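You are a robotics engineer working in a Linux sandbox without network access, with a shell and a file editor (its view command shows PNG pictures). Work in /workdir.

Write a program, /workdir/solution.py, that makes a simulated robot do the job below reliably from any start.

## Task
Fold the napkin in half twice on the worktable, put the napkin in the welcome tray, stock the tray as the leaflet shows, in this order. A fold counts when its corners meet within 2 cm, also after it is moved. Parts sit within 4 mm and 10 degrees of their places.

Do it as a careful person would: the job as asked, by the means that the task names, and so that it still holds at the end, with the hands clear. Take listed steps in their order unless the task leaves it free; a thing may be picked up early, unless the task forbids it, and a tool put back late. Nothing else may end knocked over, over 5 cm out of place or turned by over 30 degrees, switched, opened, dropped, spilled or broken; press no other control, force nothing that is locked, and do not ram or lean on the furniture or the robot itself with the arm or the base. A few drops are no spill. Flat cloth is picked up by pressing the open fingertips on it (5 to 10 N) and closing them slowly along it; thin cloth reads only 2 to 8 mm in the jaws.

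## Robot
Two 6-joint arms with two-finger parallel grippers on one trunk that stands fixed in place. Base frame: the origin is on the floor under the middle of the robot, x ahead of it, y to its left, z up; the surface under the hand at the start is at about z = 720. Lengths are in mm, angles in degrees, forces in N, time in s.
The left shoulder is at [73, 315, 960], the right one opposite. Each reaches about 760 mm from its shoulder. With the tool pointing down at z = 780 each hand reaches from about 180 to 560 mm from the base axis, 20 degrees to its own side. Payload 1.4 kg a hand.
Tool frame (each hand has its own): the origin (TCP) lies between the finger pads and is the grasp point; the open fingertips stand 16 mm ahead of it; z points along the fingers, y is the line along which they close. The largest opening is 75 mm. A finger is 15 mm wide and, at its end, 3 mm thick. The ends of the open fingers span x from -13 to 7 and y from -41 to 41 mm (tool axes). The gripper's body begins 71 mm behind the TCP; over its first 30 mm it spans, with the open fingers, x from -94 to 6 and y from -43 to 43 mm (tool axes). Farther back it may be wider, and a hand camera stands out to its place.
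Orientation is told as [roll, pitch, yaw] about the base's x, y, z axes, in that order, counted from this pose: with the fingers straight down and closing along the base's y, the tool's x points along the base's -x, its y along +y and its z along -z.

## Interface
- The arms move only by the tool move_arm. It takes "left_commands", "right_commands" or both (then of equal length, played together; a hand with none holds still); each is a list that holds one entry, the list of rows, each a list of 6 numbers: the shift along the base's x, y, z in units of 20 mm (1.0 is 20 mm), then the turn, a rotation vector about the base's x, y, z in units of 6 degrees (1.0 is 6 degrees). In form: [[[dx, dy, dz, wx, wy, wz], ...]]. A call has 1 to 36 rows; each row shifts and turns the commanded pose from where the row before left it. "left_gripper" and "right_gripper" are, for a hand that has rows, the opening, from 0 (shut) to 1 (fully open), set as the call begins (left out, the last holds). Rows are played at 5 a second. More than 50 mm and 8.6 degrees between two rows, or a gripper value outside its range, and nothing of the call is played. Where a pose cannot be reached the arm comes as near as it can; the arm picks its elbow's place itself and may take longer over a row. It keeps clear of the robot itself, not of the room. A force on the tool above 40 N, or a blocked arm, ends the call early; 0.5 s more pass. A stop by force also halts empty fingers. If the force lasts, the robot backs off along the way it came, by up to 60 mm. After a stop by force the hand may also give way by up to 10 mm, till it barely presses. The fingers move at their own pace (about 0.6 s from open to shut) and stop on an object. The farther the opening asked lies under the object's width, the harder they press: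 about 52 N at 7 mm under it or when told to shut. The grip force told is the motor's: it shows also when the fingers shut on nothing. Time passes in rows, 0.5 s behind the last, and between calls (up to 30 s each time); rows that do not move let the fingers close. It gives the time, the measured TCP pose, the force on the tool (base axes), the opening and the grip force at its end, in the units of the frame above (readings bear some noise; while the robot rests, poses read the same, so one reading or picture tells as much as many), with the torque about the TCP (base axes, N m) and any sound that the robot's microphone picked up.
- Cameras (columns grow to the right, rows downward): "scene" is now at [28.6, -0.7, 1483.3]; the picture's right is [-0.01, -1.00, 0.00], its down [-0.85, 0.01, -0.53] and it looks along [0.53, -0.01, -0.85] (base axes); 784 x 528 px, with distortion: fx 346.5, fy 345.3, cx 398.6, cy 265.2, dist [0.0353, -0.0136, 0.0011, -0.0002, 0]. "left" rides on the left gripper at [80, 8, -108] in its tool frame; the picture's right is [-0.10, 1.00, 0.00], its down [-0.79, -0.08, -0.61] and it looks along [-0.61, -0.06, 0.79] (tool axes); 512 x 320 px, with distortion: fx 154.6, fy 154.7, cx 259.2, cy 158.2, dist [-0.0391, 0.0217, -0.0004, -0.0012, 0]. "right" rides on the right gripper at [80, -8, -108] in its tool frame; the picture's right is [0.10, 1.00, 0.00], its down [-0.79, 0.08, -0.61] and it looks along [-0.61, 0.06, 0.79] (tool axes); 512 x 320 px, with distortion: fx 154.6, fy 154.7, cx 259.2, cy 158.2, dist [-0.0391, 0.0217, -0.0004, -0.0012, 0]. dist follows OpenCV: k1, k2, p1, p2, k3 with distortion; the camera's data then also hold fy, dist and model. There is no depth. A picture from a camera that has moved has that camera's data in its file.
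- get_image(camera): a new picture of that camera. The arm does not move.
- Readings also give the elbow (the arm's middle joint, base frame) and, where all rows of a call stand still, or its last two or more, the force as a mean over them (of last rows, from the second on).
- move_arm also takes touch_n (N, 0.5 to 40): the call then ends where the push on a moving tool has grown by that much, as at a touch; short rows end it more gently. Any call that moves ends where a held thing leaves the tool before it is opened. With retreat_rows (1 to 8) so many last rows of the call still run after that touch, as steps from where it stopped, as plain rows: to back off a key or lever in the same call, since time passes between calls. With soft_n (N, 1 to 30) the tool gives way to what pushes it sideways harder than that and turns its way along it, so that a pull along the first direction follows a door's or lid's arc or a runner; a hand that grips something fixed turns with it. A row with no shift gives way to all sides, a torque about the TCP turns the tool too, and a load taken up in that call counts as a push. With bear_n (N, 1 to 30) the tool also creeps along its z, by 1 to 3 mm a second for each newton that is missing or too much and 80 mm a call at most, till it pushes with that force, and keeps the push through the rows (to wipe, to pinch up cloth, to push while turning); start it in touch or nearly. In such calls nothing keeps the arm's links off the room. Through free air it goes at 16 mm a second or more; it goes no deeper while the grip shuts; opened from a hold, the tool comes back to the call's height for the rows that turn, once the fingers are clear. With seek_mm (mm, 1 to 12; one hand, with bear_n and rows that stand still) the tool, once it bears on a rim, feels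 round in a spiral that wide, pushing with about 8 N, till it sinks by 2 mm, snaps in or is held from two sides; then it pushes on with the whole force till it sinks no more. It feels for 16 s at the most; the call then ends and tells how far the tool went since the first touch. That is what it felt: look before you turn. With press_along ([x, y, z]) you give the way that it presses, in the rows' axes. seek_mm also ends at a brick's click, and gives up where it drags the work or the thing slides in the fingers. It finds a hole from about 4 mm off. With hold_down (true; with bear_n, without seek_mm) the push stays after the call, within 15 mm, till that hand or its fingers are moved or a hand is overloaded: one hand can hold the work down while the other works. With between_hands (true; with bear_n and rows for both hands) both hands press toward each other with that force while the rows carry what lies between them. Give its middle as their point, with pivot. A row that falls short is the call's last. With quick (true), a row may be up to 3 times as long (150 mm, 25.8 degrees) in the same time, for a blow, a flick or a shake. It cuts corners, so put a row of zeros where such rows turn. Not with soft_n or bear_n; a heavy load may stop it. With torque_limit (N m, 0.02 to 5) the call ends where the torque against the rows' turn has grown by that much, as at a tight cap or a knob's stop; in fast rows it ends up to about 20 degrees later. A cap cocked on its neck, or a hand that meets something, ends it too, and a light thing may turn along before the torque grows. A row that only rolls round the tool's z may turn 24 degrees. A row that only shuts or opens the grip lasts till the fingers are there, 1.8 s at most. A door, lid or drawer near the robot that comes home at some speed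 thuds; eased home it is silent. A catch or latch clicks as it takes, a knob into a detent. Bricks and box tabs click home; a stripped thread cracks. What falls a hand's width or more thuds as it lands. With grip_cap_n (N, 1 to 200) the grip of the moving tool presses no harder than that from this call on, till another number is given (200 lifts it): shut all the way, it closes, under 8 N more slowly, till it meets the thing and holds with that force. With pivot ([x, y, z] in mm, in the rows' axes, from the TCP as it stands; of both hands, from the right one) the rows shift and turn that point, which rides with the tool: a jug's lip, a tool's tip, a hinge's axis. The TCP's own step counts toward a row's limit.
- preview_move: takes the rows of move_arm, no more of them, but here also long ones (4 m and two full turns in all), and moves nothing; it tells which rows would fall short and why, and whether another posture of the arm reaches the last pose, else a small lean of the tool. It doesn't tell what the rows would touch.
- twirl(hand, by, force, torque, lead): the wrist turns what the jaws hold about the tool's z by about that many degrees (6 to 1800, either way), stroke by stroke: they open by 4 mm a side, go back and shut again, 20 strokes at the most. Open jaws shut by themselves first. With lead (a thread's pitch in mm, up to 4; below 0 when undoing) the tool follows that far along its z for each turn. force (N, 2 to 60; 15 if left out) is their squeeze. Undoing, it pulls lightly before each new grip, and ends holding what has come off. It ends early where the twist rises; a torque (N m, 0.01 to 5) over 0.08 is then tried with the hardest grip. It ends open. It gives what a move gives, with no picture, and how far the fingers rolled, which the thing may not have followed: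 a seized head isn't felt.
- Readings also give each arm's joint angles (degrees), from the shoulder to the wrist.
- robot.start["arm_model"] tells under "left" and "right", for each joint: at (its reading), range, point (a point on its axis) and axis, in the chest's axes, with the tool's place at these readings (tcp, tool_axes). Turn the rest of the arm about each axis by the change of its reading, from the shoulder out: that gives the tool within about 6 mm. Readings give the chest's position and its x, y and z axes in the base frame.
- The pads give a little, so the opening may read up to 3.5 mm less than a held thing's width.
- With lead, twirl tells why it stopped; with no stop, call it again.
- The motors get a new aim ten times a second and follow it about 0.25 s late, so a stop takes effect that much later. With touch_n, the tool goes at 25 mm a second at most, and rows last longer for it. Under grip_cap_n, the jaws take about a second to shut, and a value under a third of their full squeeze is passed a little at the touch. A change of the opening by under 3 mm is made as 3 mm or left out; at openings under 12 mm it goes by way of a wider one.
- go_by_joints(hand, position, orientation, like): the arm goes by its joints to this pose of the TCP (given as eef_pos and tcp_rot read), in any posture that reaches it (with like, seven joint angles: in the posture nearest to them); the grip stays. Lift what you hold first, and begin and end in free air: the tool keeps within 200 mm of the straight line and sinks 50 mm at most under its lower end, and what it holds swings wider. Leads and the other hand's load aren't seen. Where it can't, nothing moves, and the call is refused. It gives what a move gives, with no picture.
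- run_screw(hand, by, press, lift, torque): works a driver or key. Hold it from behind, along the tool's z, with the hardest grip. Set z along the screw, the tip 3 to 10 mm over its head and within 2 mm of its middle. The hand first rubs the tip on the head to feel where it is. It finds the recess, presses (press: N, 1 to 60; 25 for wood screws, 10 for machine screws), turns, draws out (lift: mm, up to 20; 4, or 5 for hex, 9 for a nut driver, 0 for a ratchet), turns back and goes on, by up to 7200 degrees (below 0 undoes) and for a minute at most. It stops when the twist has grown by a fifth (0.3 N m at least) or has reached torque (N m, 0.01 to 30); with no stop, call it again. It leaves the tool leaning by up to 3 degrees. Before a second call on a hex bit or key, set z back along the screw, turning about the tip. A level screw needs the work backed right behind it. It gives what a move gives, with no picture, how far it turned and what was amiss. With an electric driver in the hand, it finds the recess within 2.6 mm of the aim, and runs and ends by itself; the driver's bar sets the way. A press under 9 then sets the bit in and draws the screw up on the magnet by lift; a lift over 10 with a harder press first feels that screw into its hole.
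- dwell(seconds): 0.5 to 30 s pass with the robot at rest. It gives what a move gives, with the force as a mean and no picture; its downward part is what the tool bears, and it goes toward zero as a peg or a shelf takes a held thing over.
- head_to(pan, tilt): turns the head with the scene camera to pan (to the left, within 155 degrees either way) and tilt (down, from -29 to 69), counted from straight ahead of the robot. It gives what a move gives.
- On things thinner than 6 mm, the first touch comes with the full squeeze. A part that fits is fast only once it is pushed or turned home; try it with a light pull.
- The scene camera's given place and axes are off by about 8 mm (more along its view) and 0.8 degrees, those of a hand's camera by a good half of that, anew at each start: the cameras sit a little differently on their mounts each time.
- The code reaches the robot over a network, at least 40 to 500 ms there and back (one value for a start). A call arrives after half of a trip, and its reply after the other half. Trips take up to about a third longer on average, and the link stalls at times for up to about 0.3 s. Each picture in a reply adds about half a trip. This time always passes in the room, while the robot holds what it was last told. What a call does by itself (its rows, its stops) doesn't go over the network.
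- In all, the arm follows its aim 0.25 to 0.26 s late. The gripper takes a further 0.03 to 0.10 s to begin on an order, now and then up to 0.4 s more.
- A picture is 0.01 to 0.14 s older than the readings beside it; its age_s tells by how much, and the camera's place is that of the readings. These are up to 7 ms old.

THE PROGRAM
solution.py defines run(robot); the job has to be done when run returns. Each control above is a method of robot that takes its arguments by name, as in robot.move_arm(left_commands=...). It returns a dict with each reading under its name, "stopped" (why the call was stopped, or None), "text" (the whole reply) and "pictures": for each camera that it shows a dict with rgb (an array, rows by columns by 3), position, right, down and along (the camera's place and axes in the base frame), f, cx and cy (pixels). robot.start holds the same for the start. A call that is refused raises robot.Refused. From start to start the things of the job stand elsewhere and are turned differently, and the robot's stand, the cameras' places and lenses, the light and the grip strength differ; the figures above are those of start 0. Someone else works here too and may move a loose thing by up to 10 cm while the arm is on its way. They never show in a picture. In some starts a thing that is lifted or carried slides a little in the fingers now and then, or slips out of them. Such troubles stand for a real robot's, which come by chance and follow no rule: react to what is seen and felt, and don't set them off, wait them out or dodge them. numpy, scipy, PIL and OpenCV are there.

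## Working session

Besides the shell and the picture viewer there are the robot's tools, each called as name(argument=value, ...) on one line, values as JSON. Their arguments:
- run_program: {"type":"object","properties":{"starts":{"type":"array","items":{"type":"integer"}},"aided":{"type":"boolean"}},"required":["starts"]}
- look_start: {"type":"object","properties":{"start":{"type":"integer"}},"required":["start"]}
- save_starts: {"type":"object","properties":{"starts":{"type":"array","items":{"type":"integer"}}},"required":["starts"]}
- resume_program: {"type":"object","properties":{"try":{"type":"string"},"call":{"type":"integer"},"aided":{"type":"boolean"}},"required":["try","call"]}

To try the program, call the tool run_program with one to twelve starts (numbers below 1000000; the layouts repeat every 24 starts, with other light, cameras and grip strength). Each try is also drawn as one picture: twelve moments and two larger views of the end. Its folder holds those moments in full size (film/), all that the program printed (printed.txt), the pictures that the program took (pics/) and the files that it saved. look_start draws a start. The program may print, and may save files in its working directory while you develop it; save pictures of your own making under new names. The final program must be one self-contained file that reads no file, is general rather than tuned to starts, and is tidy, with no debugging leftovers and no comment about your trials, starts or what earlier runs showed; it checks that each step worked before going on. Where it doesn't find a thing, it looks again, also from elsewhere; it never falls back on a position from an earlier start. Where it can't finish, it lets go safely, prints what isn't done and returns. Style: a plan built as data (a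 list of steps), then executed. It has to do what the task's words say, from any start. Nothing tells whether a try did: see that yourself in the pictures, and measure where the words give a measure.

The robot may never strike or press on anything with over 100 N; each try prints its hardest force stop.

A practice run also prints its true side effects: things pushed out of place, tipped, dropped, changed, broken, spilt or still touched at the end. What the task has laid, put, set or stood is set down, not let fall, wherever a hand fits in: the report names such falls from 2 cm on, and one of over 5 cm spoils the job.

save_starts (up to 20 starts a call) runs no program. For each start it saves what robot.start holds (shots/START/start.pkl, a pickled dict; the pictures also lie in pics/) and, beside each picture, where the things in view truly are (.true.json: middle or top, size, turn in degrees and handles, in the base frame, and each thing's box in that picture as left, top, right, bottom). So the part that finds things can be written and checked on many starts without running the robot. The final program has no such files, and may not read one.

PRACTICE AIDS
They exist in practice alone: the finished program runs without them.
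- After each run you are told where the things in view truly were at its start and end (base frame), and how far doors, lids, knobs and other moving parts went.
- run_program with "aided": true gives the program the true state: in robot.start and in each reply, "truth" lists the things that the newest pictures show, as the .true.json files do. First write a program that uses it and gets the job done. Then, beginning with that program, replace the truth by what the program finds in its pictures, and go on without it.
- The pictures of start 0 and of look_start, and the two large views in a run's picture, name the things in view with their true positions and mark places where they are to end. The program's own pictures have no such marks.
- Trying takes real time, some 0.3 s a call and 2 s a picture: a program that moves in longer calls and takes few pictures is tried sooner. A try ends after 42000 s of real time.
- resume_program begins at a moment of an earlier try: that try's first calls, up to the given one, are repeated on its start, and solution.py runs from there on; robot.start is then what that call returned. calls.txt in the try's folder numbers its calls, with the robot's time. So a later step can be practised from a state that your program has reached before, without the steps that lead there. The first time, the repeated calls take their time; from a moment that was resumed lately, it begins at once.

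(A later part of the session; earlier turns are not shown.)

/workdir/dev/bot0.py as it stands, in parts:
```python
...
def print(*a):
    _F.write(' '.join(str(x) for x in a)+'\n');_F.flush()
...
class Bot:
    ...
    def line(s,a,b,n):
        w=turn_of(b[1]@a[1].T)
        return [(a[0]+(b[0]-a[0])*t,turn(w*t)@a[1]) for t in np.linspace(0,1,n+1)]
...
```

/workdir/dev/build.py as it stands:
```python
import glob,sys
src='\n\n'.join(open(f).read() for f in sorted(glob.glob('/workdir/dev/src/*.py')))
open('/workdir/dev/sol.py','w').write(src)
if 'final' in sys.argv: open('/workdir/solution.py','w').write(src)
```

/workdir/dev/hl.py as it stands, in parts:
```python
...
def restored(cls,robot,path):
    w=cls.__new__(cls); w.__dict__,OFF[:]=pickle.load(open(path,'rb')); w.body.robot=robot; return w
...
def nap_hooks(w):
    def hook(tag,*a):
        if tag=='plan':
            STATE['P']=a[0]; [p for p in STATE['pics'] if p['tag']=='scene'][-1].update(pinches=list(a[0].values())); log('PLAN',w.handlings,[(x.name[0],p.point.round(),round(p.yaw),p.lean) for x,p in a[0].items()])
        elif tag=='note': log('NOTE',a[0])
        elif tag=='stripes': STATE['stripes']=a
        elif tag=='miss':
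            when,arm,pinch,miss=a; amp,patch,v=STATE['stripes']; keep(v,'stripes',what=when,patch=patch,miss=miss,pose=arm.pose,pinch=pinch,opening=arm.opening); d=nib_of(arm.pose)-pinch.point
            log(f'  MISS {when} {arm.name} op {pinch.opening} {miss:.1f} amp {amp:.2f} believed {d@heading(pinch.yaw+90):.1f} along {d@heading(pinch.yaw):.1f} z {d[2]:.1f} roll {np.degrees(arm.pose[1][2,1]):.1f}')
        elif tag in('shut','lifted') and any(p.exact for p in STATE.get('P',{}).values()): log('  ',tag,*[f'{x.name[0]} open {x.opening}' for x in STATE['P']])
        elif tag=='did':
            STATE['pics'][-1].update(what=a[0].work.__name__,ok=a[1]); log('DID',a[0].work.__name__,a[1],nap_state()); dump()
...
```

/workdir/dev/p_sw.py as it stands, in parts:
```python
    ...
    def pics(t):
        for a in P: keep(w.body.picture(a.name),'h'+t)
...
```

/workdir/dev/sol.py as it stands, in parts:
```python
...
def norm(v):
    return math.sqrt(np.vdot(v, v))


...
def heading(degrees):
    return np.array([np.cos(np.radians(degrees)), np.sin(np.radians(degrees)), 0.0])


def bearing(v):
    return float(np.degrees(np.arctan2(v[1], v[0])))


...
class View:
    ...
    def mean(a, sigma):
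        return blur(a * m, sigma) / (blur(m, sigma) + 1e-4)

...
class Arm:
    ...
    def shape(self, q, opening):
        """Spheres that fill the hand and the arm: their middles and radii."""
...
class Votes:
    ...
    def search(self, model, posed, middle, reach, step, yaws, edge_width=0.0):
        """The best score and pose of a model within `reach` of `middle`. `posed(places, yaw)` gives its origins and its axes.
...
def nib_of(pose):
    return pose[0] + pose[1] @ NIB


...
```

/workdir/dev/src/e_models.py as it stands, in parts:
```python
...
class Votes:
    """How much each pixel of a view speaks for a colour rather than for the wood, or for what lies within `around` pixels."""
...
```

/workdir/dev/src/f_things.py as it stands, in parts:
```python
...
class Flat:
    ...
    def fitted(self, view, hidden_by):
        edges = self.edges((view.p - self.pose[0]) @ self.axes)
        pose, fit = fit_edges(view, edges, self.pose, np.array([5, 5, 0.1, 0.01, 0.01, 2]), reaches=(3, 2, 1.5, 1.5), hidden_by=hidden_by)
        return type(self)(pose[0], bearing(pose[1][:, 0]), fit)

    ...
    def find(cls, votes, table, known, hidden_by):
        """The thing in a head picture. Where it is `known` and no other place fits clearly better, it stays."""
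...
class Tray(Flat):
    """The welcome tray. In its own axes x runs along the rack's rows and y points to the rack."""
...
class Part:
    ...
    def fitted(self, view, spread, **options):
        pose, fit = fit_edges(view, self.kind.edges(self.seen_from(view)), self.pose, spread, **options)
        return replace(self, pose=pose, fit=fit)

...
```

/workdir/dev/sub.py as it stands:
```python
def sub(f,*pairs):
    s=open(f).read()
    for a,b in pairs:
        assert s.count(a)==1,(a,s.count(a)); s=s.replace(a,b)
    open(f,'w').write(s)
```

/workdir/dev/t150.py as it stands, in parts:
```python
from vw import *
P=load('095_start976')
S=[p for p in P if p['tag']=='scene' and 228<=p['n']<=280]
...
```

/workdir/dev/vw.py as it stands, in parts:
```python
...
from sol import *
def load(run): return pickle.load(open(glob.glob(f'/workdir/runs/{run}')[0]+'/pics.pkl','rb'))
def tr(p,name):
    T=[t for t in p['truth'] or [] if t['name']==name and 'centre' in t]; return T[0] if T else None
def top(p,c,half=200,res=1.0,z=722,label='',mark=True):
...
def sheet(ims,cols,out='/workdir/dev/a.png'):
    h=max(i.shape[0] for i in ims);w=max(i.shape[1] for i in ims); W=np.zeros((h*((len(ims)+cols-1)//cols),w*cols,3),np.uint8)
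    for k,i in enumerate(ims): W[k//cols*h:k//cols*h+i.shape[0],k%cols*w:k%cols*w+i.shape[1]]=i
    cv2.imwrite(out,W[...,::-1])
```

View /workdir/dev/a.png

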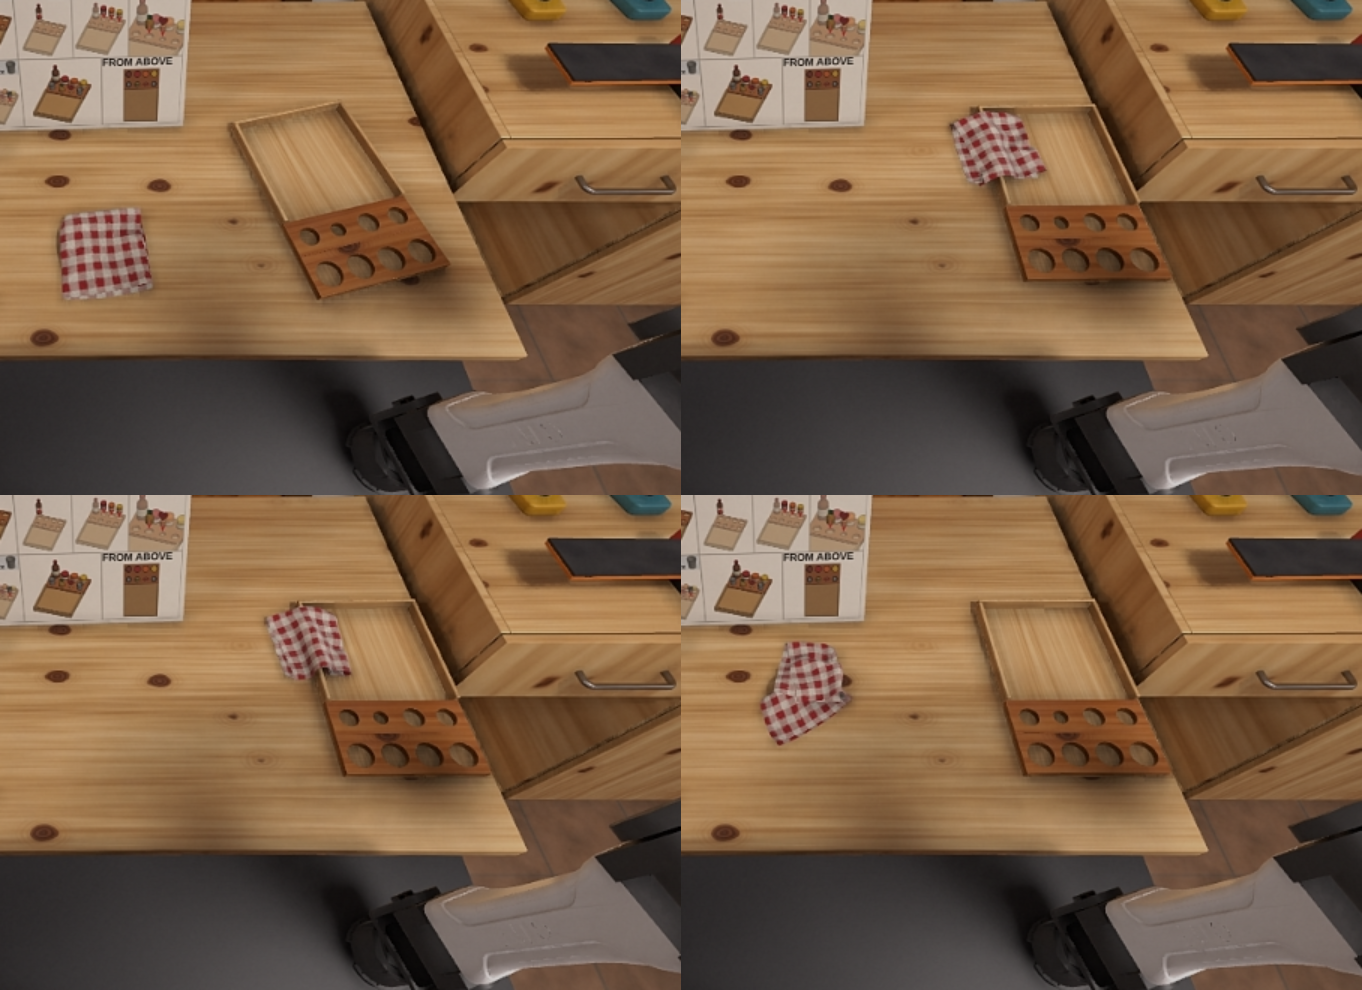

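```bash
cd /workdir/runs; for d in 095_*; do (cd $d; split -b 35m pics.pkl pics.part.); done; cd ../dev; python - <<'E'
from sub import sub
sub('vw.py',("def load(run): return pickle.load(open(glob.glob(f'/workdir/runs/{run}')[0]+'/pics.pkl','rb'))",
"""def load(run):
    d=glob.glob(f'/workdir/runs/{run}')[0]; F=glob.glob(d+'/pics.pkl') or sorted(glob.glob(d+'/pics.part.*'))
    return pickle.loads(b''.join(open(f,'rb').read() for f in F))"""))
E
cat t141.py; cat t140.py; grep -n "class Flat" -A62 src/f_things.py | cut -c1-190; nproc; free -g
```

```text
import sys,glob; from hl import *
rows=[]
for r in sys.argv[1:]:
    P=pickle.load(open(glob.glob(f'/workdir/runs/{r}*')[0]+'/pics.pkl','rb')); row=[]
    for p in P:
        if p['tag'] in('scene','stage'):
            t=[t for t in p['truth'] if t['name']=='napkin' and 'centre' in t][0]; c=np.array(t['centre'],float)
            g=np.linspace(130,-130,330); pts=np.stack(np.broadcast_arrays(c[0]+g[:,None],c[1]+g[None],725.),-1)
            row.append(sample(p['view'].rgb,p['view'].project(pts)).astype(np.uint8))
    rows.append(np.hstack((row+row[-1:]*4)[:4]))
cv2.imwrite('a.png',np.vstack(rows)[...,::-1])
from vw import *
ims=[]
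for r in sys.argv[1:]:
  for p in load(r):
    if p['tag']=='scene' and p.get('seen'):
        c=p['cloth'].middle; im=top(p,c,185,1.0,723,f"{r[-3:]} {p['n']} {p['cloth'].area/NAPKIN**2:.2f} {tr(p,'napkin')['lies_open']}")
        f=lambda k:(int((c[1]+185-k[1])),int((c[0]+185-k[0])))
        for q in p.get('pinches',[]):
            y=heading(q.yaw+90)*q.opening/2; cv2.line(im,f(q.point-y),f(q.point+y),(0,160,0),2)
        ims.append(im)
sheet(ims,4)
23:class Flat:
24-    """A thing that stands flat on the table, with its middle and its turn."""
25-    centre: np.ndarray
26-    yaw: float
27-    fit: float = 1.0
28-
29-    @property
30-    def axes(self):
31-        return turn(np.radians(self.yaw) * Z)
32-
33-    @property
34-    def pose(self):
35-        return flat(self.centre), self.axes
36-
37-    def at(self, x, y, z):
38-        return at_height(self.centre + self.axes @ [x, y, 0], z)
39-
40-    def box(self, left, right, low, high, top):
41-        return Solid(self.at((left + right) / 2, (low + high) / 2, (TABLE_Z + top) / 2), self.axes,
42-                     np.array([right - left, high - low, top - TABLE_Z]) / 2)
43-
44-    def fitted(self, view, hidden_by):
45-        edges = self.edges((view.p - self.pose[0]) @ self.axes)
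46-        pose, fit = fit_edges(view, edges, self.pose, np.array([5, 5, 0.1, 0.01, 0.01, 2]), reaches=(3, 2, 1.5, 1.5), hidden_by=hidden_by)
47-        return type(self)(pose[0], bearing(pose[1][:, 0]), fit)
48-
49-    @classmethod
50-    def find(cls, votes, table, known, hidden_by):
51-        """The thing in a head picture. Where it is `known` and no other place fits clearly better, it stays."""
52-        def posed(places, yaw):
53-            R = turn(np.radians(yaw) * Z)
54-            return places * [1, 1, 0] - R @ flat(cls.KEY), R
55-
56-        still = known and known.fitted(votes.view, hidden_by)
57-        if known and still.fit > 0.8 * known.fit:
58-            return replace(still, fit=known.fit)
59-        found = []
60-        for middle in votes.peaks([cls.COLOUR], table.points + (cls.KEY[2] - TABLE_Z) * Z, 0.8 * cls.REACH, 3):
61-            poses = [votes.search(cls, posed, middle, cls.REACH, 12, yaws)[1] for yaws in cls.YAWS]
62-            found += [cls(p, bearing(R[:, 0])).fitted(votes.view, hidden_by) for p, R in poses]
63-            best = max(found, key=lambda thing: thing.fit)
64-            if best.fit > 0.62:
65-                break
66-        if known:
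67-            return best if best.fit > max(still.fit + 0.15, 0.45) else known
68-        if best.fit < 0.45:
69-            raise Trouble(f'the {cls.__name__.lower()} is not seen')
70-        return best
71-
72-
73-class Tray(Flat):
74-    """The welcome tray. In its own axes x runs along the rack's rows and y points to the rack."""
75-    COLOUR, KEY, REACH = 'rack', np.array([0, (RACK_START + TRAY_HALF[1]) / 2, RACK_Z]), 60
76-    YAWS = range(0, 180, 10), range(180, 360, 10)
77-    RACK = rectangle(-TRAY_HALF[0], TRAY_HALF[0], RACK_START, TRAY_HALF[1])
78-
79-    @classmethod
80-    @functools.cache
81-    def whole_skin(cls, step):
82-        skin = patch(cls.RACK, RACK_Z * Z, X, Y, 'rack', step / 2)
83-        for x, y, r in POCKETS:
84-            skin.normals[np.hypot(*(skin.points[:, :2] - [x, y]).T) < r - 3] *= 0
85-            skin.colours[np.hypot(*(skin.points[:, :2] - [x, y]).T) < r - 3] = 'wood'
2
               total        used        free      shared  buff/cache   available
Mem:               3           0           1           0           2           3
Swap:              0           0           0
```

```bash
cd /workdir/dev; sed -n 1,21p src/f_things.py | cut -c1-200; sed -n 86,135p src/f_things.py | cut -c1-200; grep -n "def search" -A28 src/e_models.py | cut -c1-190; cat > t151.py <<'E'
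from vw import *
import hl
w=hl.restored(Job,None,'/workdir/runs/095_start976/fold2_187.pkl')
P=load('095_start976')
for p in P:
    if p['tag']=='scene' and p['n'] in (231,247,260,278,299,320):
        y=tr(p,'welcome tray'); v=p['view']; z=np.zeros(v.rgb.shape[:2],bool)
        T=Tray(np.array(y['centre'],float)*[1,1,0],y['yaw']).fitted(v,z)
        print(p['n'],'true',T.centre.round(),round(T.fit,2),'believed',p['tray'].centre.round(),round(p['tray'].fit,2),round(p['tray'].fitted(v,z).fit,2),'fresh',(lambda t:(t.centre.round(),round(t.fit,2)))(Tray.find(Votes(v,w.table),w.table,None,z)))
E
python t151.py 2>&1 | tail -12
```

```text
# ---------------------------------------------------------------- the things on the table

TRAY_HALF = np.array([114.0, 178.0])
RIM = 8.0
RIM_Z = 748.0
BED_Z = 726.0
BED_LONG = 214.0
RACK_Z = 737.5
RACK_START = RIM + BED_LONG - TRAY_HALF[1]
# The rack's pockets, row by row from its outer edge: x, y and radius in the tray's axes.
POCKETS = [(-82.5, 145.3, 21.4), (-27.5, 145.3, 21.4), (27.5, 145.3, 21.4), (82.5, 145.3, 21.4),
           (-82.1, 77.2, 16.4), (-27.0, 77.2, 17.4), (29.0, 77.2, 12.4), (82.1, 77.2, 16.4)]
BOARD_HALF = np.array([85.0, 150.0])
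BOARD_Z = 729.0
EDGE_WIDTH = 6.0
# A part's score in a head picture from which on it is surely there.
SURE = 500.0
LEAFLET_SIZE = (420.0, 297.0)
LEAFLET_UP = np.array([0.0, 0.5, 0.866])


        return skin

    @classmethod
    def skin(cls, eye, step):
        return cls.whole_skin(step)

    @classmethod
    def edges(cls, eye, step=3.0):
        """The rack's outline and the rims of its pockets as seen from a point: where a wall shows, its foot instead."""
        lines = strokes(np.array(cls.RACK) @ [X, Y] + RACK_Z * Z, 2 * step)
        lines = np.concatenate([lines, np.cross(lines[:, 1], Z)[:, None]], axis=1)
        ways = np.vstack([circle(r, step) for _, _, r in POCKETS])
        middles = np.array([(x, y, RACK_Z, r) for x, y, r in POCKETS for _ in circle(r, step)])
        rims = np.stack([middles[:, :3] + middles[:, 3:] * ways, np.cross(Z, ways), -ways], axis=1)
        edges = np.vstack([lines, rims])
        return edges[((eye - edges[:, 0]) * edges[:, 2]).sum(1) < 0.1 * np.linalg.norm(eye - edges[:, 0], axis=1), :2]

    @property
    def bed(self):
        return self.at(0, RACK_START - BED_LONG / 2, BED_Z)

    @property
    def rack(self):
        """The pose of the middle of the rack's top."""
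        return self.at(*self.KEY), self.axes

    @property
    def hull(self):
        return self.box(*np.outer(TRAY_HALF, (-1, 1)).ravel(), RIM_Z)

    def rack_seen(self, view, guess, hidden_by, shifts=(0,)):
        """The rack's pose near a guess as a hand's picture shows it, and how well it fits."""
        edges = self.edges((view.p - guess[0]) @ guess[1] + self.KEY) - [self.KEY, 0 * Z]
        return max((fit_edges(view, edges, shifted(guess, flat(shift)), np.array([5, 5, 3, 1, 1, 3]), reaches=(5, 4, 3, 2, 1.5, 1.5), hidden_by=hidden_by)
                    for shift in itertools.product(shifts, repeat=2)), key=lambda fit: fit[1])

    @classmethod
    def seat(cls, rack, pocket):
        """The pose of a part that sits in a pocket."""
        return rack[0] + rack[1] @ (at_height(POCKETS[pocket], BED_Z) - cls.KEY), rack[1]

    def floor(self, points):
        x, y, _ = np.moveaxis((points - self.centre) @ self.axes, -1, 0)
        return np.where((np.abs(x) < TRAY_HALF[0]) & (np.abs(y) < TRAY_HALF[1]), np.where(y > RACK_START, RACK_Z, BED_Z + 7), TABLE_Z)

    def solids(self):
        w, h = TRAY_HALF
        return [self.box(-w, RIM - w, -h, RACK_START, RIM_Z), self.box(w - RIM, w, -h, RACK_START, RIM_Z),
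                self.box(-w, w, -h, RIM - h, RIM_Z), self.box(-w, w, RACK_START, h, RACK_Z)]

86:    def search(self, model, posed, middle, reach, step, yaws, edge_width=0.0):
87-        """The best score and pose of a model within `reach` of `middle`. `posed(places, yaw)` gives its origins and its axes.
88-
89-        Its edges count like strips `edge_width` wide.
90-        """
91-        def best(places, yaw, grain):
92-            origins, R = posed(places, yaw)
93-            eye = (self.view.p - origins.mean(0)) @ R
94-            scores = self.scores(model.skin(eye, grain), origins, R)
95-            if edge_width:
96-                scores += edge_width * grain * self.outlines(model.edges(eye, grain), origins, R)
97-            return scores.max(), places[scores.argmax()], yaw, (origins[scores.argmax()], R)
98-
99-        def grid(reach, step):
100-            return np.array([[x, y, 0] for x, y in itertools.product(np.arange(-reach, reach + 0.01, step), repeat=2)])
101-
102-        tries = sorted((best(middle + grid(reach, step), yaw, step) for yaw in yaws), key=lambda t: -t[0])[:3]
103-        spin = abs(yaws[1] - yaws[0]) if len(yaws) > 1 else 0
104-        for shrunk in (2, 4):
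105-            tries = [max((best(place + grid(2 * step / shrunk, step / shrunk), yaw + change, step * 0.6)
106-                          for change in {-spin / shrunk, 0, spin / shrunk}), key=lambda t: t[0]) for _, place, yaw, _ in tries]
107-        return max(((score, pose) for score, _, _, pose in tries), key=lambda t: t[0])
108-
109-
110-@dataclass
111-class Skin:
112-    """Samples of a surface: their points, their normals scaled by their areas, and their colours."""
113-    points: np.ndarray
114-    normals: np.ndarray
231 true [ 478. -403.   -0.] 0.32 believed [ 493. -415.    0.] 0.98 0.98 fresh (array([ 493., -415.,    0.]), np.float64(0.98))
247 true [ 490. -493.   -0.] 0.34 believed [ 502. -564.    0.] 0.56 0.57 fresh (array([ 502., -564.,    0.]), np.float64(0.56))
260 true [ 490. -494.   -0.] 0.32 believed [ 502. -565.    0.] 0.56 0.56 fresh (array([ 502., -565.,    0.]), np.float64(0.57))
278 true [ 492. -493.   -0.] 0.36 believed [ 503. -564.   -0.] 0.56 0.57 fresh (array([ 503., -564.,    0.]), np.float64(0.57))
299 true [ 492. -493.   -0.] 0.33 believed [ 503. -564.   -0.] 0.56 0.55 fresh (array([ 503., -508.,    0.]), np.float64(0.96))
320 true [ 492. -493.   -0.] 0.33 believed [ 503. -564.   -0.] 0.56 0.57 fresh (array([ 503., -564.,    0.]), np.float64(0.56))
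```

```bash
cd /workdir/dev; python - <<'E'
from sub import sub
sub('src/f_things.py',("if known and still.fit > 0.8 * known.fit:","if known and still.fit > max(0.8 * known.fit, 0.65):"),
("found += [cls(p, bearing(R[:, 0])).fitted(votes.view, hidden_by) for p, R in poses]","found += [cls(p + by * R[:, 0], bearing(R[:, 0])).fitted(votes.view, hidden_by) for p, R in poses for by in cls.REPEATS]"),
("""    yaw: float
    fit: float = 1.0

    @property
    def axes""","""    yaw: float
    fit: float = 1.0
    # Shifts along its x after which it looks much the same.
    REPEATS = (0,)

    @property
    def axes"""),
("    YAWS = range(0, 180, 10), range(180, 360, 10)\n    RACK","    YAWS, REPEATS = (range(0, 180, 10), range(180, 360, 10)), (0, -55, 55)\n    RACK"))
E
python build.py; python t151.py | cut -c1-20,80-200; for s in 960 962 967 969 972 974 976 980; do echo == $s; grep -E "MISS press|STAGE 2|shut |lifted |PLAN|DID fold_again|snap" ../runs/095_start$s/log.txt | awk '/snap/{on=1} on{print} /DID fold_again/{on=0}' | sed -E 's/^\[([0-9]+)[^]]*\]/\1/; s/array//g; s/ +/ /g' | cut -c1-130 | grep -v STAGE; done
```

```text
231 true [ 478. -403(array([ 493., -415.,    0.]), np.float64(0.98))
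247 true [ 490. -493(array([ 502., -508.,    0.]), np.float64(0.97))
260 true [ 490. -494(array([ 502., -509.,    0.]), np.float64(0.98))
278 true [ 492. -493(array([ 503., -508.,    0.]), np.float64(0.97))
299 true [ 492. -493(array([ 503., -508.,    0.]), np.float64(0.96))
320 true [ 492. -493(array([ 503., -508.,    0.]), np.float64(0.96))
== 960
171 NOTE ('snap', [0.9, 1.3])
171 PLAN 5 [('l', ([425., 92., 720.]), -84, 35), ('r', ([436., -23., 720.]), 96, 35)]
185 MISS press left op 72 -0.0 amp 0.13 believed -4.7 along -4.7 z -2.9 roll -0.7
185 MISS press right op 44 -1.9 amp 0.13 believed -4.1 along 1.1 z 1.1 roll -0.5
192 MISS press right op 44 1.1 amp 0.13 believed -0.4 along -2.6 z 0.8 roll 0.0
193 shut l open 7.2 r open 2.3
195 lifted l open 2.7 r open 2.3
208 DID fold_again False gaps [9, 27, 4, 22, 6, 27] xy 27 z [5, 3, 5, 1]
== 962
182 NOTE ('snap', [2.8, 4.3])
182 PLAN 4 [('l', ([493., 110., 720.]), -86, 35), ('r', ([500., -2., 720.]), 94, 35)]
200 MISS press left op 72 1.1 amp 0.10 believed -4.4 along -4.9 z -2.3 roll -0.9
200 MISS press right op 44 -0.0 amp 0.10 believed -2.8 along -1.4 z 0.6 roll 0.6
201 shut l open 6.6 r open 2.0
203 lifted l open 2.7 r open 1.6
216 DID fold_again False gaps [41, 15, 21, 9, 20, 34] xy 41 z [1, 3, 5, 1]
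360 NOTE ('snap', [0.8, 7.9])
360 PLAN 10 [('l', ([494., 112., 720.]), -86, 35), ('r', ([501., 1., 720.]), 94, 35)]
374 MISS press left op 72 1.2 amp 0.13 believed -3.2 along -6.8 z -2.4 roll -1.0
374 MISS press right op 44 -1.5 amp 0.13 believed -4.0 along -0.8 z 0.8 roll 0.3
379 MISS press right op 44 -0.8 amp 0.14 believed -2.7 along -2.8 z 1.2 roll -0.1
380 shut l open 10.9 r open 3.1
382 lifted l open 9.4 r open 2.0
== 967
197 NOTE ('snap', [0.7, 3.5])
197 PLAN 5 [('l', ([498., -17., 720.]), -94, 25), ('r', ([ 490., -133., 720.]), 86, 40)]
214 MISS press left op 44 0.9 amp 0.10 believed 3.6 along -2.6 z -2.1 roll 0.0
214 MISS press right op 72 -1.0 amp 0.10 believed -1.5 along -2.4 z -0.7 roll 0.4
215 shut l open 5.9 r open 3.0
217 lifted l open 2.2 r open 3.0
230 DID fold_again False gaps [12, 33, 2, 26, 11, 35] xy 34 z [3, 1, 2, 10]
== 969
189 NOTE ('snap', [2.5, 3.1])
189 PLAN 4 [('l', ([501., -1., 720.]), -94, 25), ('r', ([ 493., -112., 720.]), 86, 40)]
203 MISS press left op 44 5.5 amp 0.07 believed 5.9 along -0.4 z 0.1 roll 0.6
203 MISS press right op 72 0.1 amp 0.07 believed -0.2 along -3.5 z 0.3 roll 0.8
208 MISS press left op 44 0.3 amp 0.16 believed -0.4 along -2.9 z -0.2 roll -0.1
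209 shut l open 1.6 r open 3.5
211 lifted l open 1.6 r open 3.2
224 DID fold_again True gaps [7, 9, 8, 8, 9, 8] xy 8 z [6, 1, 1, 8]
== 972
178 NOTE ('snap', [1.8, 9.3])
178 PLAN 5 [('l', ([495., 154., 720.]), -89, 30), ('r', ([497., 41., 720.]), 91, 40)]
197 MISS press left op 72 0.3 amp 0.15 believed -2.0 along -5.5 z -1.9 roll -0.6
197 MISS press right op 44 -3.7 amp 0.15 believed -1.5 along -2.2 z 0.9 roll 0.0
204 MISS press right op 44 -1.8 amp 0.16 believed 1.2 along -2.8 z 1.0 roll -0.4
211 MISS press right op 44 2.1 amp 0.16 believed 5.6 along -3.1 z 1.2 roll -0.5
217 MISS press right op 44 0.9 amp 0.15 believed 4.6 along -2.5 z 0.4 roll 0.4
218 shut l open 3.4 r open 2.0
220 lifted l open 3.1 r open 2.0
233 DID fold_again False gaps [19, 9, 8, 20, 26, 7] xy 26 z [1, 3, 1, 2]
388 NOTE ('snap', [1.9, 1.7])
388 PLAN 12 [('l', ([489., 135., 720.]), -87, 35), ('r', ([495., 23., 720.]), 93, 35)]
403 MISS press left op 72 -0.2 amp 0.10 believed 0.4 along -5.3 z -1.7 roll -0.5
403 MISS press right op 44 -0.8 amp 0.10 believed 2.6 along -1.5 z -0.5 roll 0.2
404 shut l open 3.1 r open 1.7
406 lifted l open 3.1 r open 1.7
419 DID fold_again True gaps [11, 8, 7, 7, 11, 11] xy 11 z [1, 2, 8, 7]
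== 974
271 NOTE ('snap', [0.9, 1.2])
271 PLAN 10 [('l', ([404., 94., 720.]), -96, 35), ('r', ([392., -19., 720.]), 84, 35)]
285 MISS press left op 44 0.4 amp 0.11 believed -1.7 along -1.4 z -0.2 roll -0.0
285 MISS press right op 72 -1.3 amp 0.11 believed 3.9 along -2.5 z -2.5 roll 1.6
291 MISS press right op 72 0.2 amp 0.11 believed 4.5 along -1.3 z -1.0 roll 1.4
292 shut l open 2.4 r open 6.0
294 lifted l open 2.4 r open 2.8
307 DID fold_again True gaps [23, 17, 9, 22, 15, 24] xy 22 z [14, 1, 6, 13]
== 976
187 NOTE ('snap', [0.6, 2.9])
187 PLAN 4 [('l', ([426., 61., 720.]), -92, 35), ('r', ([422., -50., 720.]), 88, 35)]
201 MISS press left op 44 -0.9 amp 0.11 believed 4.3 along -1.3 z 0.1 roll -0.2
201 MISS press right op 72 -0.7 amp 0.11 believed -0.3 along -1.4 z 0.6 roll 0.8
202 shut l open 1.7 r open 5.9
204 lifted l open 1.7 r open 2.6
217 DID fold_again True gaps [5, 4, 8, 7, 9, 6] xy 7 z [10, 7, 4, 8]
== 980
184 NOTE ('snap', [1.7, 4.3])
184 PLAN 5 [('l', ([499., 5., 720.]), -92, 25), ('r', ([ 495., -107., 720.]), 88, 40)]
198 MISS press left op 44 1.2 amp 0.10 believed 4.1 along -1.4 z -1.3 roll -0.2
198 MISS press right op 72 -0.6 amp 0.10 believed -0.7 along -1.7 z 0.2 roll 0.5
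203 MISS press left op 44 4.5 amp 0.19 believed 6.7 along -3.1 z -0.5 roll 0.7
208 MISS press left op 44 1.2 amp 0.19 believed 3.1 along -2.1 z -0.8 roll 0.9
209 shut l open 1.9 r open 3.8
211 lifted l open 1.9 r open 3.2
224 DID fold_again True gaps [9, 6, 1, 5, 10, 5] xy 9 z [4, 1, 1, 5]
```

```bash
cd /workdir/dev; cat > t152.py <<'E'
from vw import *
ims=[]
for r in sys.argv[1:]:
    P=load(r)
    for i,p in enumerate(P):
        if p.get('what')=='fold_again':
            st=[q for q in P[:i] if q['tag']=='stage'][-3:]
            b=[q for q in P[:i] if q.get('what')=='swivel'][-1]
            mid=np.mean([q.point for q in st[0]['pinches']],0)
            im=top(b,mid,165,1.5,723,f"{r[-3:]} {b['n']}")
            f=lambda k:(int((mid[1]+165-k[1])/1.5),int((mid[0]+165-k[0])/1.5))
            for q in st[0]['pinches']:
                y=heading(q.yaw+90)*q.opening/2; cv2.line(im,f(q.point-y),f(q.point+y),(0,160,0),1)
            ims.append(im)
            ims.append(top(st[0],mid,165,1.5,723,'shut')); ims.append(top(st[1],mid,165,1.5,735,'lifted'))
            m2=np.mean([nib_of(q) for q in st[2]['poses']],0)
            ims.append(top(st[2],m2,165,1.5,m2[2]-40,'hang'))
            t=tr(p,'napkin'); oc=np.array(t['own_corners'])
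            ims.append(top(p,p['cloth'].middle,110,1.0,723,f"g{max(norm(a-b) for a in oc for b in oc):.0f}"))
sheet(ims,5)
E
python t152.py 095_start960 095_start962 095_start967 095_start972 095_start974
```

```text
(no output)
```

View /workdir/dev/a.png

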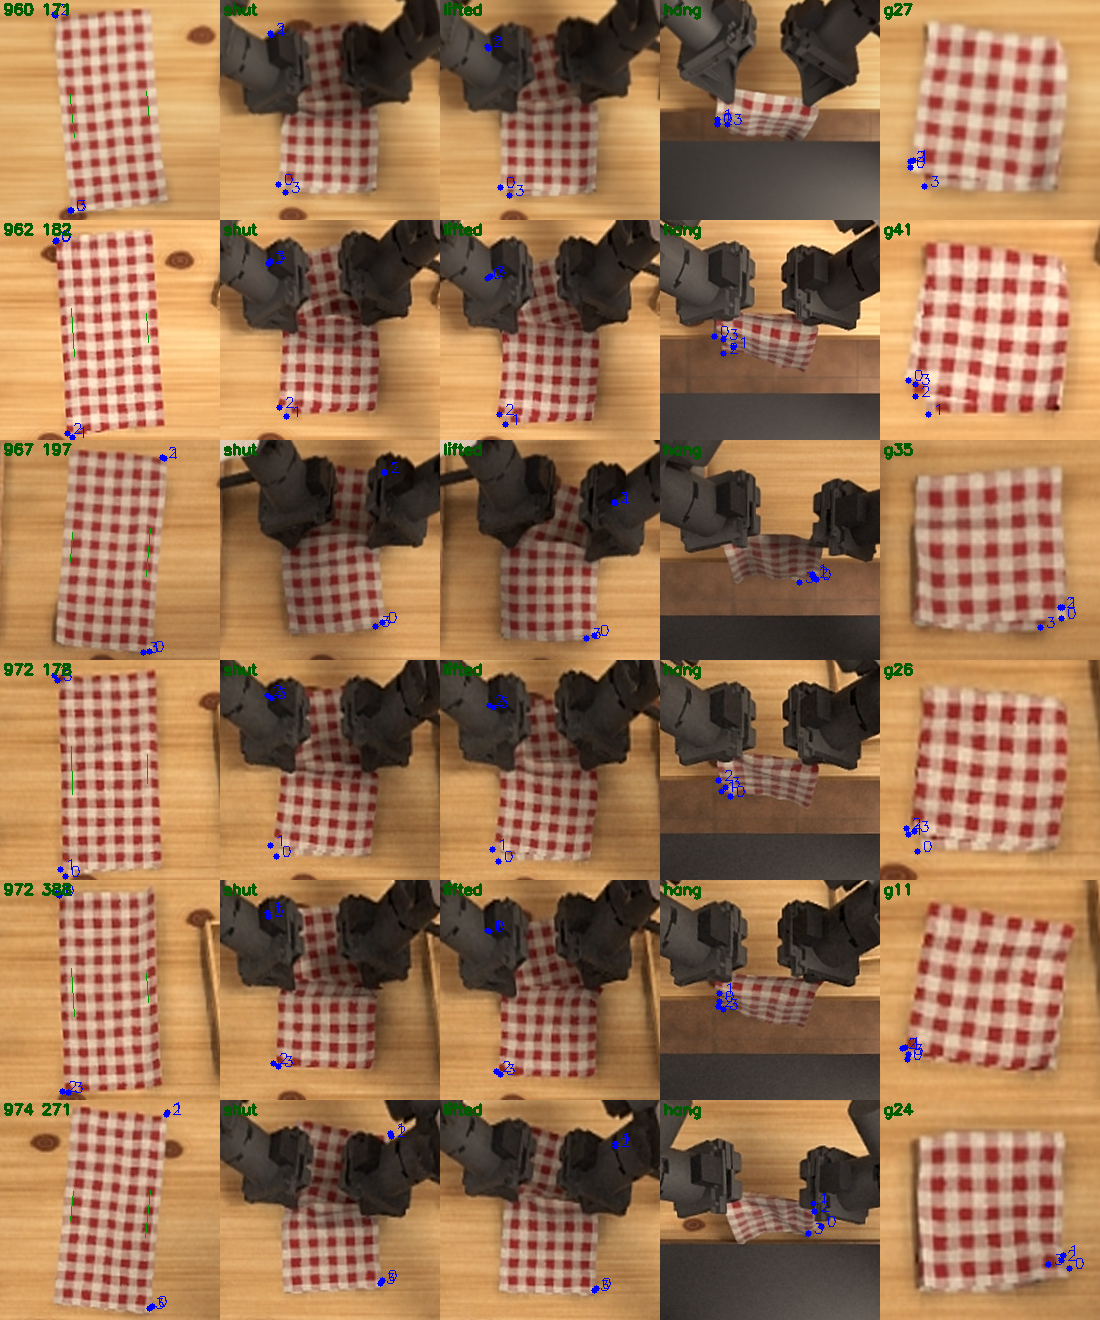

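```bash
cd /workdir/dev; cat > t153.py <<'E'
import glob,re,sys
for f in sorted(glob.glob('/workdir/runs/*/log.txt')):
    r=f.split('/')[-2]
    if r[:3]<sys.argv[1]: continue
    cur={}; 
    for l in open(f):
        if 'DID swivel' in l:
            g=re.search(r'gaps \[(.*?)\]',l); cur={'g1':g and sorted(map(int,g[1].split(', ')))[:2]}
        m=re.search(r'MISS press (\w+) op (\S+) (\S+) amp \S+ believed (\S+) along (\S+) z (\S+) roll (\S+)',l)
        if m: cur['hem' if float(m[2])>60 else 'cl']=(m[1][0],m[3],'al',m[5],'z',m[6],'roll',m[7])
        if 'PLAN' in l: cur['lean']=re.findall(r'\), -?\d+, (-?\d+)\)',l)
        m=re.search(r'(shut|lifted) l open (\S+) r open (\S+)',l)
        if m and 'hem' in cur: cur[m[1]]=(m[2],m[3]) if cur['hem'][0]=='l' else (m[3],m[2])
        m=re.search(r'STAGE 2 (\w+) gaps \[(.*?)\]',l)
        if m: cur['s'+m[1]]=sorted(map(int,m[2].split(', ')))
        if 'DID fold_again' in l and 'hem' in cur:
            g=re.search(r'gaps \[(.*?)\]',l)
            print(r[:3],r[9:],'G',g and max(map(int,g[1].split(', '))),'g1',cur.get('g1'),'shut',cur.get('sshut',[])[:2],'hang',cur.get('shang',[0])[-1],' '.join(cur['hem']),'cl',cur['cl'][1],'/'.join(cur['lean']),'/'.join(cur.get('shut',())),'/'.join(cur.get('lifted',())))
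E
python t153.py 070
```

```text
084 864 G 22 g1 [5, 8] shut [] hang 0 r -0.2 al -4.3 z -4.9 roll 0.8 cl 0.8 35/35 7.1/1.8 3.0/1.8
085 912 G 37 g1 [2, 7] shut [11, 11] hang 40 l -1.0 al -5.5 z -3.8 roll -1.2 cl -0.2 35/35 6.3/2.0 2.6/2.0
085 912 G 26 g1 [6, 14] shut [4, 16] hang 37 l -0.4 al -6.1 z -3.8 roll -1.2 cl -0.7 35/35 7.9/2.6 2.6/2.6
085 914 G 46 g1 [14, 19] shut [13, 24] hang 53 l 1.2 al -3.5 z -1.3 roll -0.5 cl 0.8 35/35 3.4/3.9 3.1/1.6
085 918 G 24 g1 [14, 24] shut [13, 27] hang 31 l -0.2 al -6.6 z -1.4 roll -0.7 cl -1.3 35/35 4.2/2.3 3.4/2.3
085 921 G 23 g1 [13, 16] shut [12, 17] hang 39 r 0.9 al -7.1 z -2.6 roll 0.7 cl -0.5 25/40 5.3/2.9 2.9/2.9
085 923 G 13 g1 [4, 4] shut [1, 12] hang 32 r -0.5 al -5.6 z -1.2 roll 1.0 cl -1.4 35/35 3.6/5.5 3.1/2.1
095 960 G 27 g1 [3, 3] shut [4, 16] hang 28 l -0.0 al -4.7 z -2.9 roll -0.7 cl 1.1 35/35 7.2/2.3 2.7/2.3
095 962 G 41 g1 [2, 8] shut [4, 16] hang 47 l 1.1 al -4.9 z -2.3 roll -0.9 cl -0.0 35/35 6.6/2.0 2.7/1.6
095 967 G 35 g1 [3, 8] shut [1, 16] hang 30 r -1.0 al -2.4 z -0.7 roll 0.4 cl 0.9 25/40 3.0/5.9 3.0/2.2
095 969 G 9 g1 [2, 6] shut [4, 10] hang 36 r 0.1 al -3.5 z 0.3 roll 0.8 cl 0.3 25/40 3.5/1.6 3.2/1.6
095 972 G 26 g1 [6, 13] shut [6, 18] hang 35 l 0.3 al -5.5 z -1.9 roll -0.6 cl 0.9 30/40 3.4/2.0 3.1/2.0
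095 972 G 11 g1 [9, 9] shut [8, 9] hang 26 l -0.2 al -5.3 z -1.7 roll -0.5 cl -0.8 35/35 3.1/1.7 3.1/1.7
095 974 G 24 g1 [3, 5] shut [4, 4] hang 51 r 0.2 al -1.3 z -1.0 roll 1.4 cl 0.4 35/35 6.0/2.4 2.8/2.4
095 976 G 9 g1 [4, 5] shut [4, 8] hang 33 r -0.7 al -1.4 z 0.6 roll 0.8 cl -0.9 35/35 5.9/1.7 2.6/1.7
095 980 G 10 g1 [2, 8] shut [3, 7] hang 32 r -0.6 al -1.7 z 0.2 roll 0.5 cl 1.2 25/40 3.8/1.9 3.2/1.9
```

```bash
cd /workdir/dev; cat > t154.py <<'E'
from vw import *
np.set_printoptions(linewidth=200)
for r in sys.argv[1:]:
    P=load(r)
    for i,p in enumerate(P):
        if p.get('what')=='fold_again':
            st=[q for q in P[:i] if q['tag']=='stage'][-3:]
            b=[q for q in P[:i] if q.get('what')=='swivel'][-1]
            C=[np.array(tr(q,'napkin')['own_corners'],float) for q in [b]+st+[p]]
            pre=[q for q in P[:i] if q.get('what')=='spread'][-1]; c0=np.array(tr(pre,'napkin')['own_corners'],float)
            topl=c0[:,0]<c0[:,0].mean()   # the near half ends on top
            near=C[0][:,0]<C[0][:,0].mean()
            o=[np.flatnonzero((near==n)&(topl==t))[0] for n,t in((1,1),(1,0),(0,0),(0,1))]
            s=np.sign(C[0][:,1].mean()-tr(b,'napkin')['centre'][1])
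            print(r[-3:],'L' if s>0 else 'R',list(map(int,o)),'start dx',(C[0][o[0]]-C[0][o[1]])[0],(C[0][o[3]]-C[0][o[2]])[0],'shut dx',(C[1]-C[0])[o,0].astype(int),'dy',(s*(C[1]-C[0])[o,1]).astype(int),'hang z',(C[3][o,2]-nib_of(st[2]['poses'][int(s<0)])[2]).astype(int),'end x',(C[4][o,0]-C[4][:,0].mean()).astype(int),'y',(s*(C[4][o,1]-C[4][:,1].mean())).astype(int))
E
python t154.py 095_start9{60,62,67,69,72,74,76,80}; cat p_t1.py | cut -c1-220; cat tr.py | head -50 | cut -c1-220; grep -n "def variant" -A6 hl.py hs.py
```

```text
960 L [0, 3, 2, 1] start dx 0.0 -2.0 shut dx [ 39  28 -29 -30] dy [18  9  6  6] hang z [-112 -135 -115 -114] end x [  0 -16   6   8] y [ 4 -9  4  1]
962 L [2, 1, 0, 3] start dx 4.0 1.0 shut dx [ 39  31 -33 -32] dy [12  8 10  9] hang z [-119 -138 -101 -112] end x [ -3 -20  14  10] y [  1 -11   9   1]
967 R [0, 3, 2, 1] start dx 1.0 -2.0 shut dx [ 44  36 -23 -22] dy [21 17  3  1] hang z [-119 -133 -119 -116] end x [ -2 -15   8   9] y [  5 -16   4   6]
969 R [3, 0, 1, 2] start dx 1.0 1.0 shut dx [ 52  43 -19 -21] dy [24 25  0 -2] hang z [-119 -119 -122 -119] end x [ 0 -2 -2  4] y [-3  3 -1  1]
972 L [1, 0, 3, 2] start dx 10.0 4.0 shut dx [ 36  30 -27 -29] dy [14 14  9 11] hang z [-116 -138 -121 -116] end x [  1 -15   4   8] y [ 3 -5 -2  5]
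972 L [2, 3, 0, 1] start dx 1.0 -3.0 shut dx [ 41  38 -31 -30] dy [13 15 17 13] hang z [-110 -121 -121 -111] end x [ 2 -3 -5  6] y [ 3 -3 -1  1]
974 R [0, 3, 2, 1] start dx 2.0 3.0 shut dx [ 39  38 -32 -31] dy [16 17  7  5] hang z [-121 -138 -121 -120] end x [-8 -3  2  9] y [  8 -12   1   3]
976 R [3, 0, 1, 2] start dx 1.0 3.0 shut dx [ 49  42 -24 -24] dy [13 17  8  8] hang z [-111 -109 -115 -115] end x [ 3 -4 -2  3] y [ 1  0 -3  2]
980 R [3, 0, 1, 2] start dx 2.0 2.0 shut dx [ 43  42 -28 -30] dy [15 15  8  7] hang z [-115 -126 -121 -119] end x [ 0 -5  2  3] y [ 0 -1  0  0]
import sys; sys.path.insert(0,'/workdir/dev')
from tr import *
@guarded
def run(robot):
    w=restored(Job,robot,'/workdir/runs/085_start923/fold2_197.pkl'); w.layers=4; w.open_corner=0
    w.body.call('dwell',seconds=.5)
    for a in w.arms: a.lag=np.zeros(6)
    part_hooks(w,nap_hooks(w)); w.grips=[np.array([500,-45,720.])]*2; w.see_cloth()
    a,k=variant(); to_tray(w,*a,**k)
from hl import *
def rel(w):
    oc=OC(); m=oc.mean(0); u=unit(flat(m+OFF-w.cloth.middle)); R=turn(np.radians(bearing(u)-45)*Z)
    return ((oc-at_height(m,oc[:,2].min()))@R).round().astype(int).tolist()
def drag_way(w,pinch,middle,tray,way):
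    reach=norm(flat(pinch.point-middle))
    start,end=pinch.point,tray.bed+(reach-12)*way
    knee=tray.bed-min(190,0.6*norm(flat(tray.bed-start)))*way
    t=np.linspace(0,1,60)[:,None]
    curve=(1-t)**3*start+3*t*(1-t)*knee+t**3*end
    marks=np.r_[0,np.cumsum(np.linalg.norm(np.diff(curve,axis=0),axis=1))]
    stops,behind,yaw=[],middle,pinch.yaw
    for last,point in itertools.pairwise(resampled(curve,marks,np.linspace(0,marks[-1],int(marks[-1]/30)+2))):
        yaw+=wrap(bearing(point-behind)-bearing(last-behind))
        behind=point-unit(flat(point-behind))*1.3*reach
        stops.append((at_height(point,np.interp(tray.hull.distance(at_height(point,TABLE_Z)),[25,90],[RIM_Z+14,TABLE_Z+DRAG_HEIGHT])),yaw))
    return stops+[(at_height(end+6*way,BED_Z+8),yaw)]
@dataclass
class Tilted(Pinch):
    spin: np.ndarray=None
    @property
    def pose(s): return by_nib(s.point,turn(s.spin)@tool(s.yaw,s.lean))
def take(w,arm,pinch,inward,still):
    if not still: return w.pinch({arm:pinch},DRAG_HEIGHT)
    pose=w.press({arm:pinch})[arm]; p0=arm.pose; o=arm.opening; log('  pressed',nib_of(p0)-pinch.point,nap_state())
    for k in range(1,still+1):
        w.body.play({arm:arm.along_line((p0[0]+o/2*k/still*inward,pose[1]))},pace=6,rest=2 if k<still else 6,bear=-pinch.press*Z,grips={arm:o*(1-k/still)},grip_cap_n=pinch.squeeze)
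        log('  step',arm.opening,round((arm.pose[0]-p0[0])@inward,1),round((arm.pose[0]-p0[0])[2],1),nap_state())
    w.body.move({arm:[w.raised(arm,arm.pose,DRAG_HEIGHT)]},pace=15); w.check_held([arm])
def to_tray(w,kind,inset,opening,press=8,squeeze=8,still=0,tilt=0,undo=0):
    arm,cloth,tray,(a,b,c,d)=w.right,w.cloth,w.tray,w.in_order(w.cloth)
    if kind=='corner': base=b if w.open_corner==3 else c; inward=unit(cloth.middle-base)
    else: base=(b+c)/2; inward=np.cross(Z,unit(c-b))
    wish=Tilted(base+inset*inward,bearing(inward)+(0 if kind=='corner' else 90),opening,press=press,squeeze=squeeze,spin=np.radians(tilt)*np.cross(inward,Z))
    choices=[]
    for (pinch,_),k in itertools.product(w.pinch_options(arm,wish,10,range(0,41,5)),range(4)):
        way=heading(tray.yaw+90*k+45*(kind=='corner')); veer=abs(wrap(bearing(way)-bearing(tray.bed-pinch.point)))
        if veer<75: choices.append((pinch.cost+(veer/40)**2+(wrap(bearing(way)-bearing(-inward))/70)**2,pinch,way))
    for _,pinch,way in sorted(choices,key=lambda c:c[0]):
        stops=drag_way(w,replace(pinch,point=pinch.point+(opening/2 if still else 0)*inward),cloth.middle+(opening/2 if still else 0)*inward*.8,tray,way)
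        for follow,roll in itertools.product((1.0,0.7),(20,0)):
            plan=[{arm:(point,turn(np.radians(roll)*max(0,(i+4-len(stops))/3)*np.cross(Z,way))@tool(pinch.yaw+follow*(yaw-pinch.yaw),pinch.lean*max(1-i/4,0)))} for i,(point,yaw) in enumerate(stops)]
            try:
                for stop in plan: w.holding(stop,(7.0,))
            except Trouble: continue
            sol.HOOK('plan',{arm:pinch}); log('drag',round(bearing(way)),follow,roll,round(stops[-1][1]-pinch.yaw)); log('REL before',rel(w))
            try:
                take(w,arm,pinch,inward,still); keep(w.body.picture('scene').placed(w.head.p,w.head.R),'stage'); log('  TAKEN',arm.opening,nap_state())
                w.carry(plan[:len(plan)//2],pace=14,loaded=True); keep(w.body.picture('scene').placed(w.head.p,w.head.R),'stage'); log('  HALF',arm.opening,nap_state())
                w.carry(plan[len(plan)//2:],pace=14,loaded=True)
hs.py:106:def variant():
hs.py-107-    L=open('/workdir/dev/variants.txt').read().strip().split('\n'); open('/workdir/dev/variants.txt','w').write('\n'.join(L[1:])); log('VARIANT',L[0]); return eval(L[0])
hs.py-108-def OC(): return np.array(truth('napkin')['own_corners'],float)
hs.py-109-def gaps():
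hs.py-110-    oc=OC(); return [round(norm(oc[i]-oc[j])) for i,j in ((0,1),(2,3),(1,2),(3,0),(0,2),(1,3))]
hs.py-111-def hooks(w):
hs.py-112-    def hook(tag,pinches=None):
```

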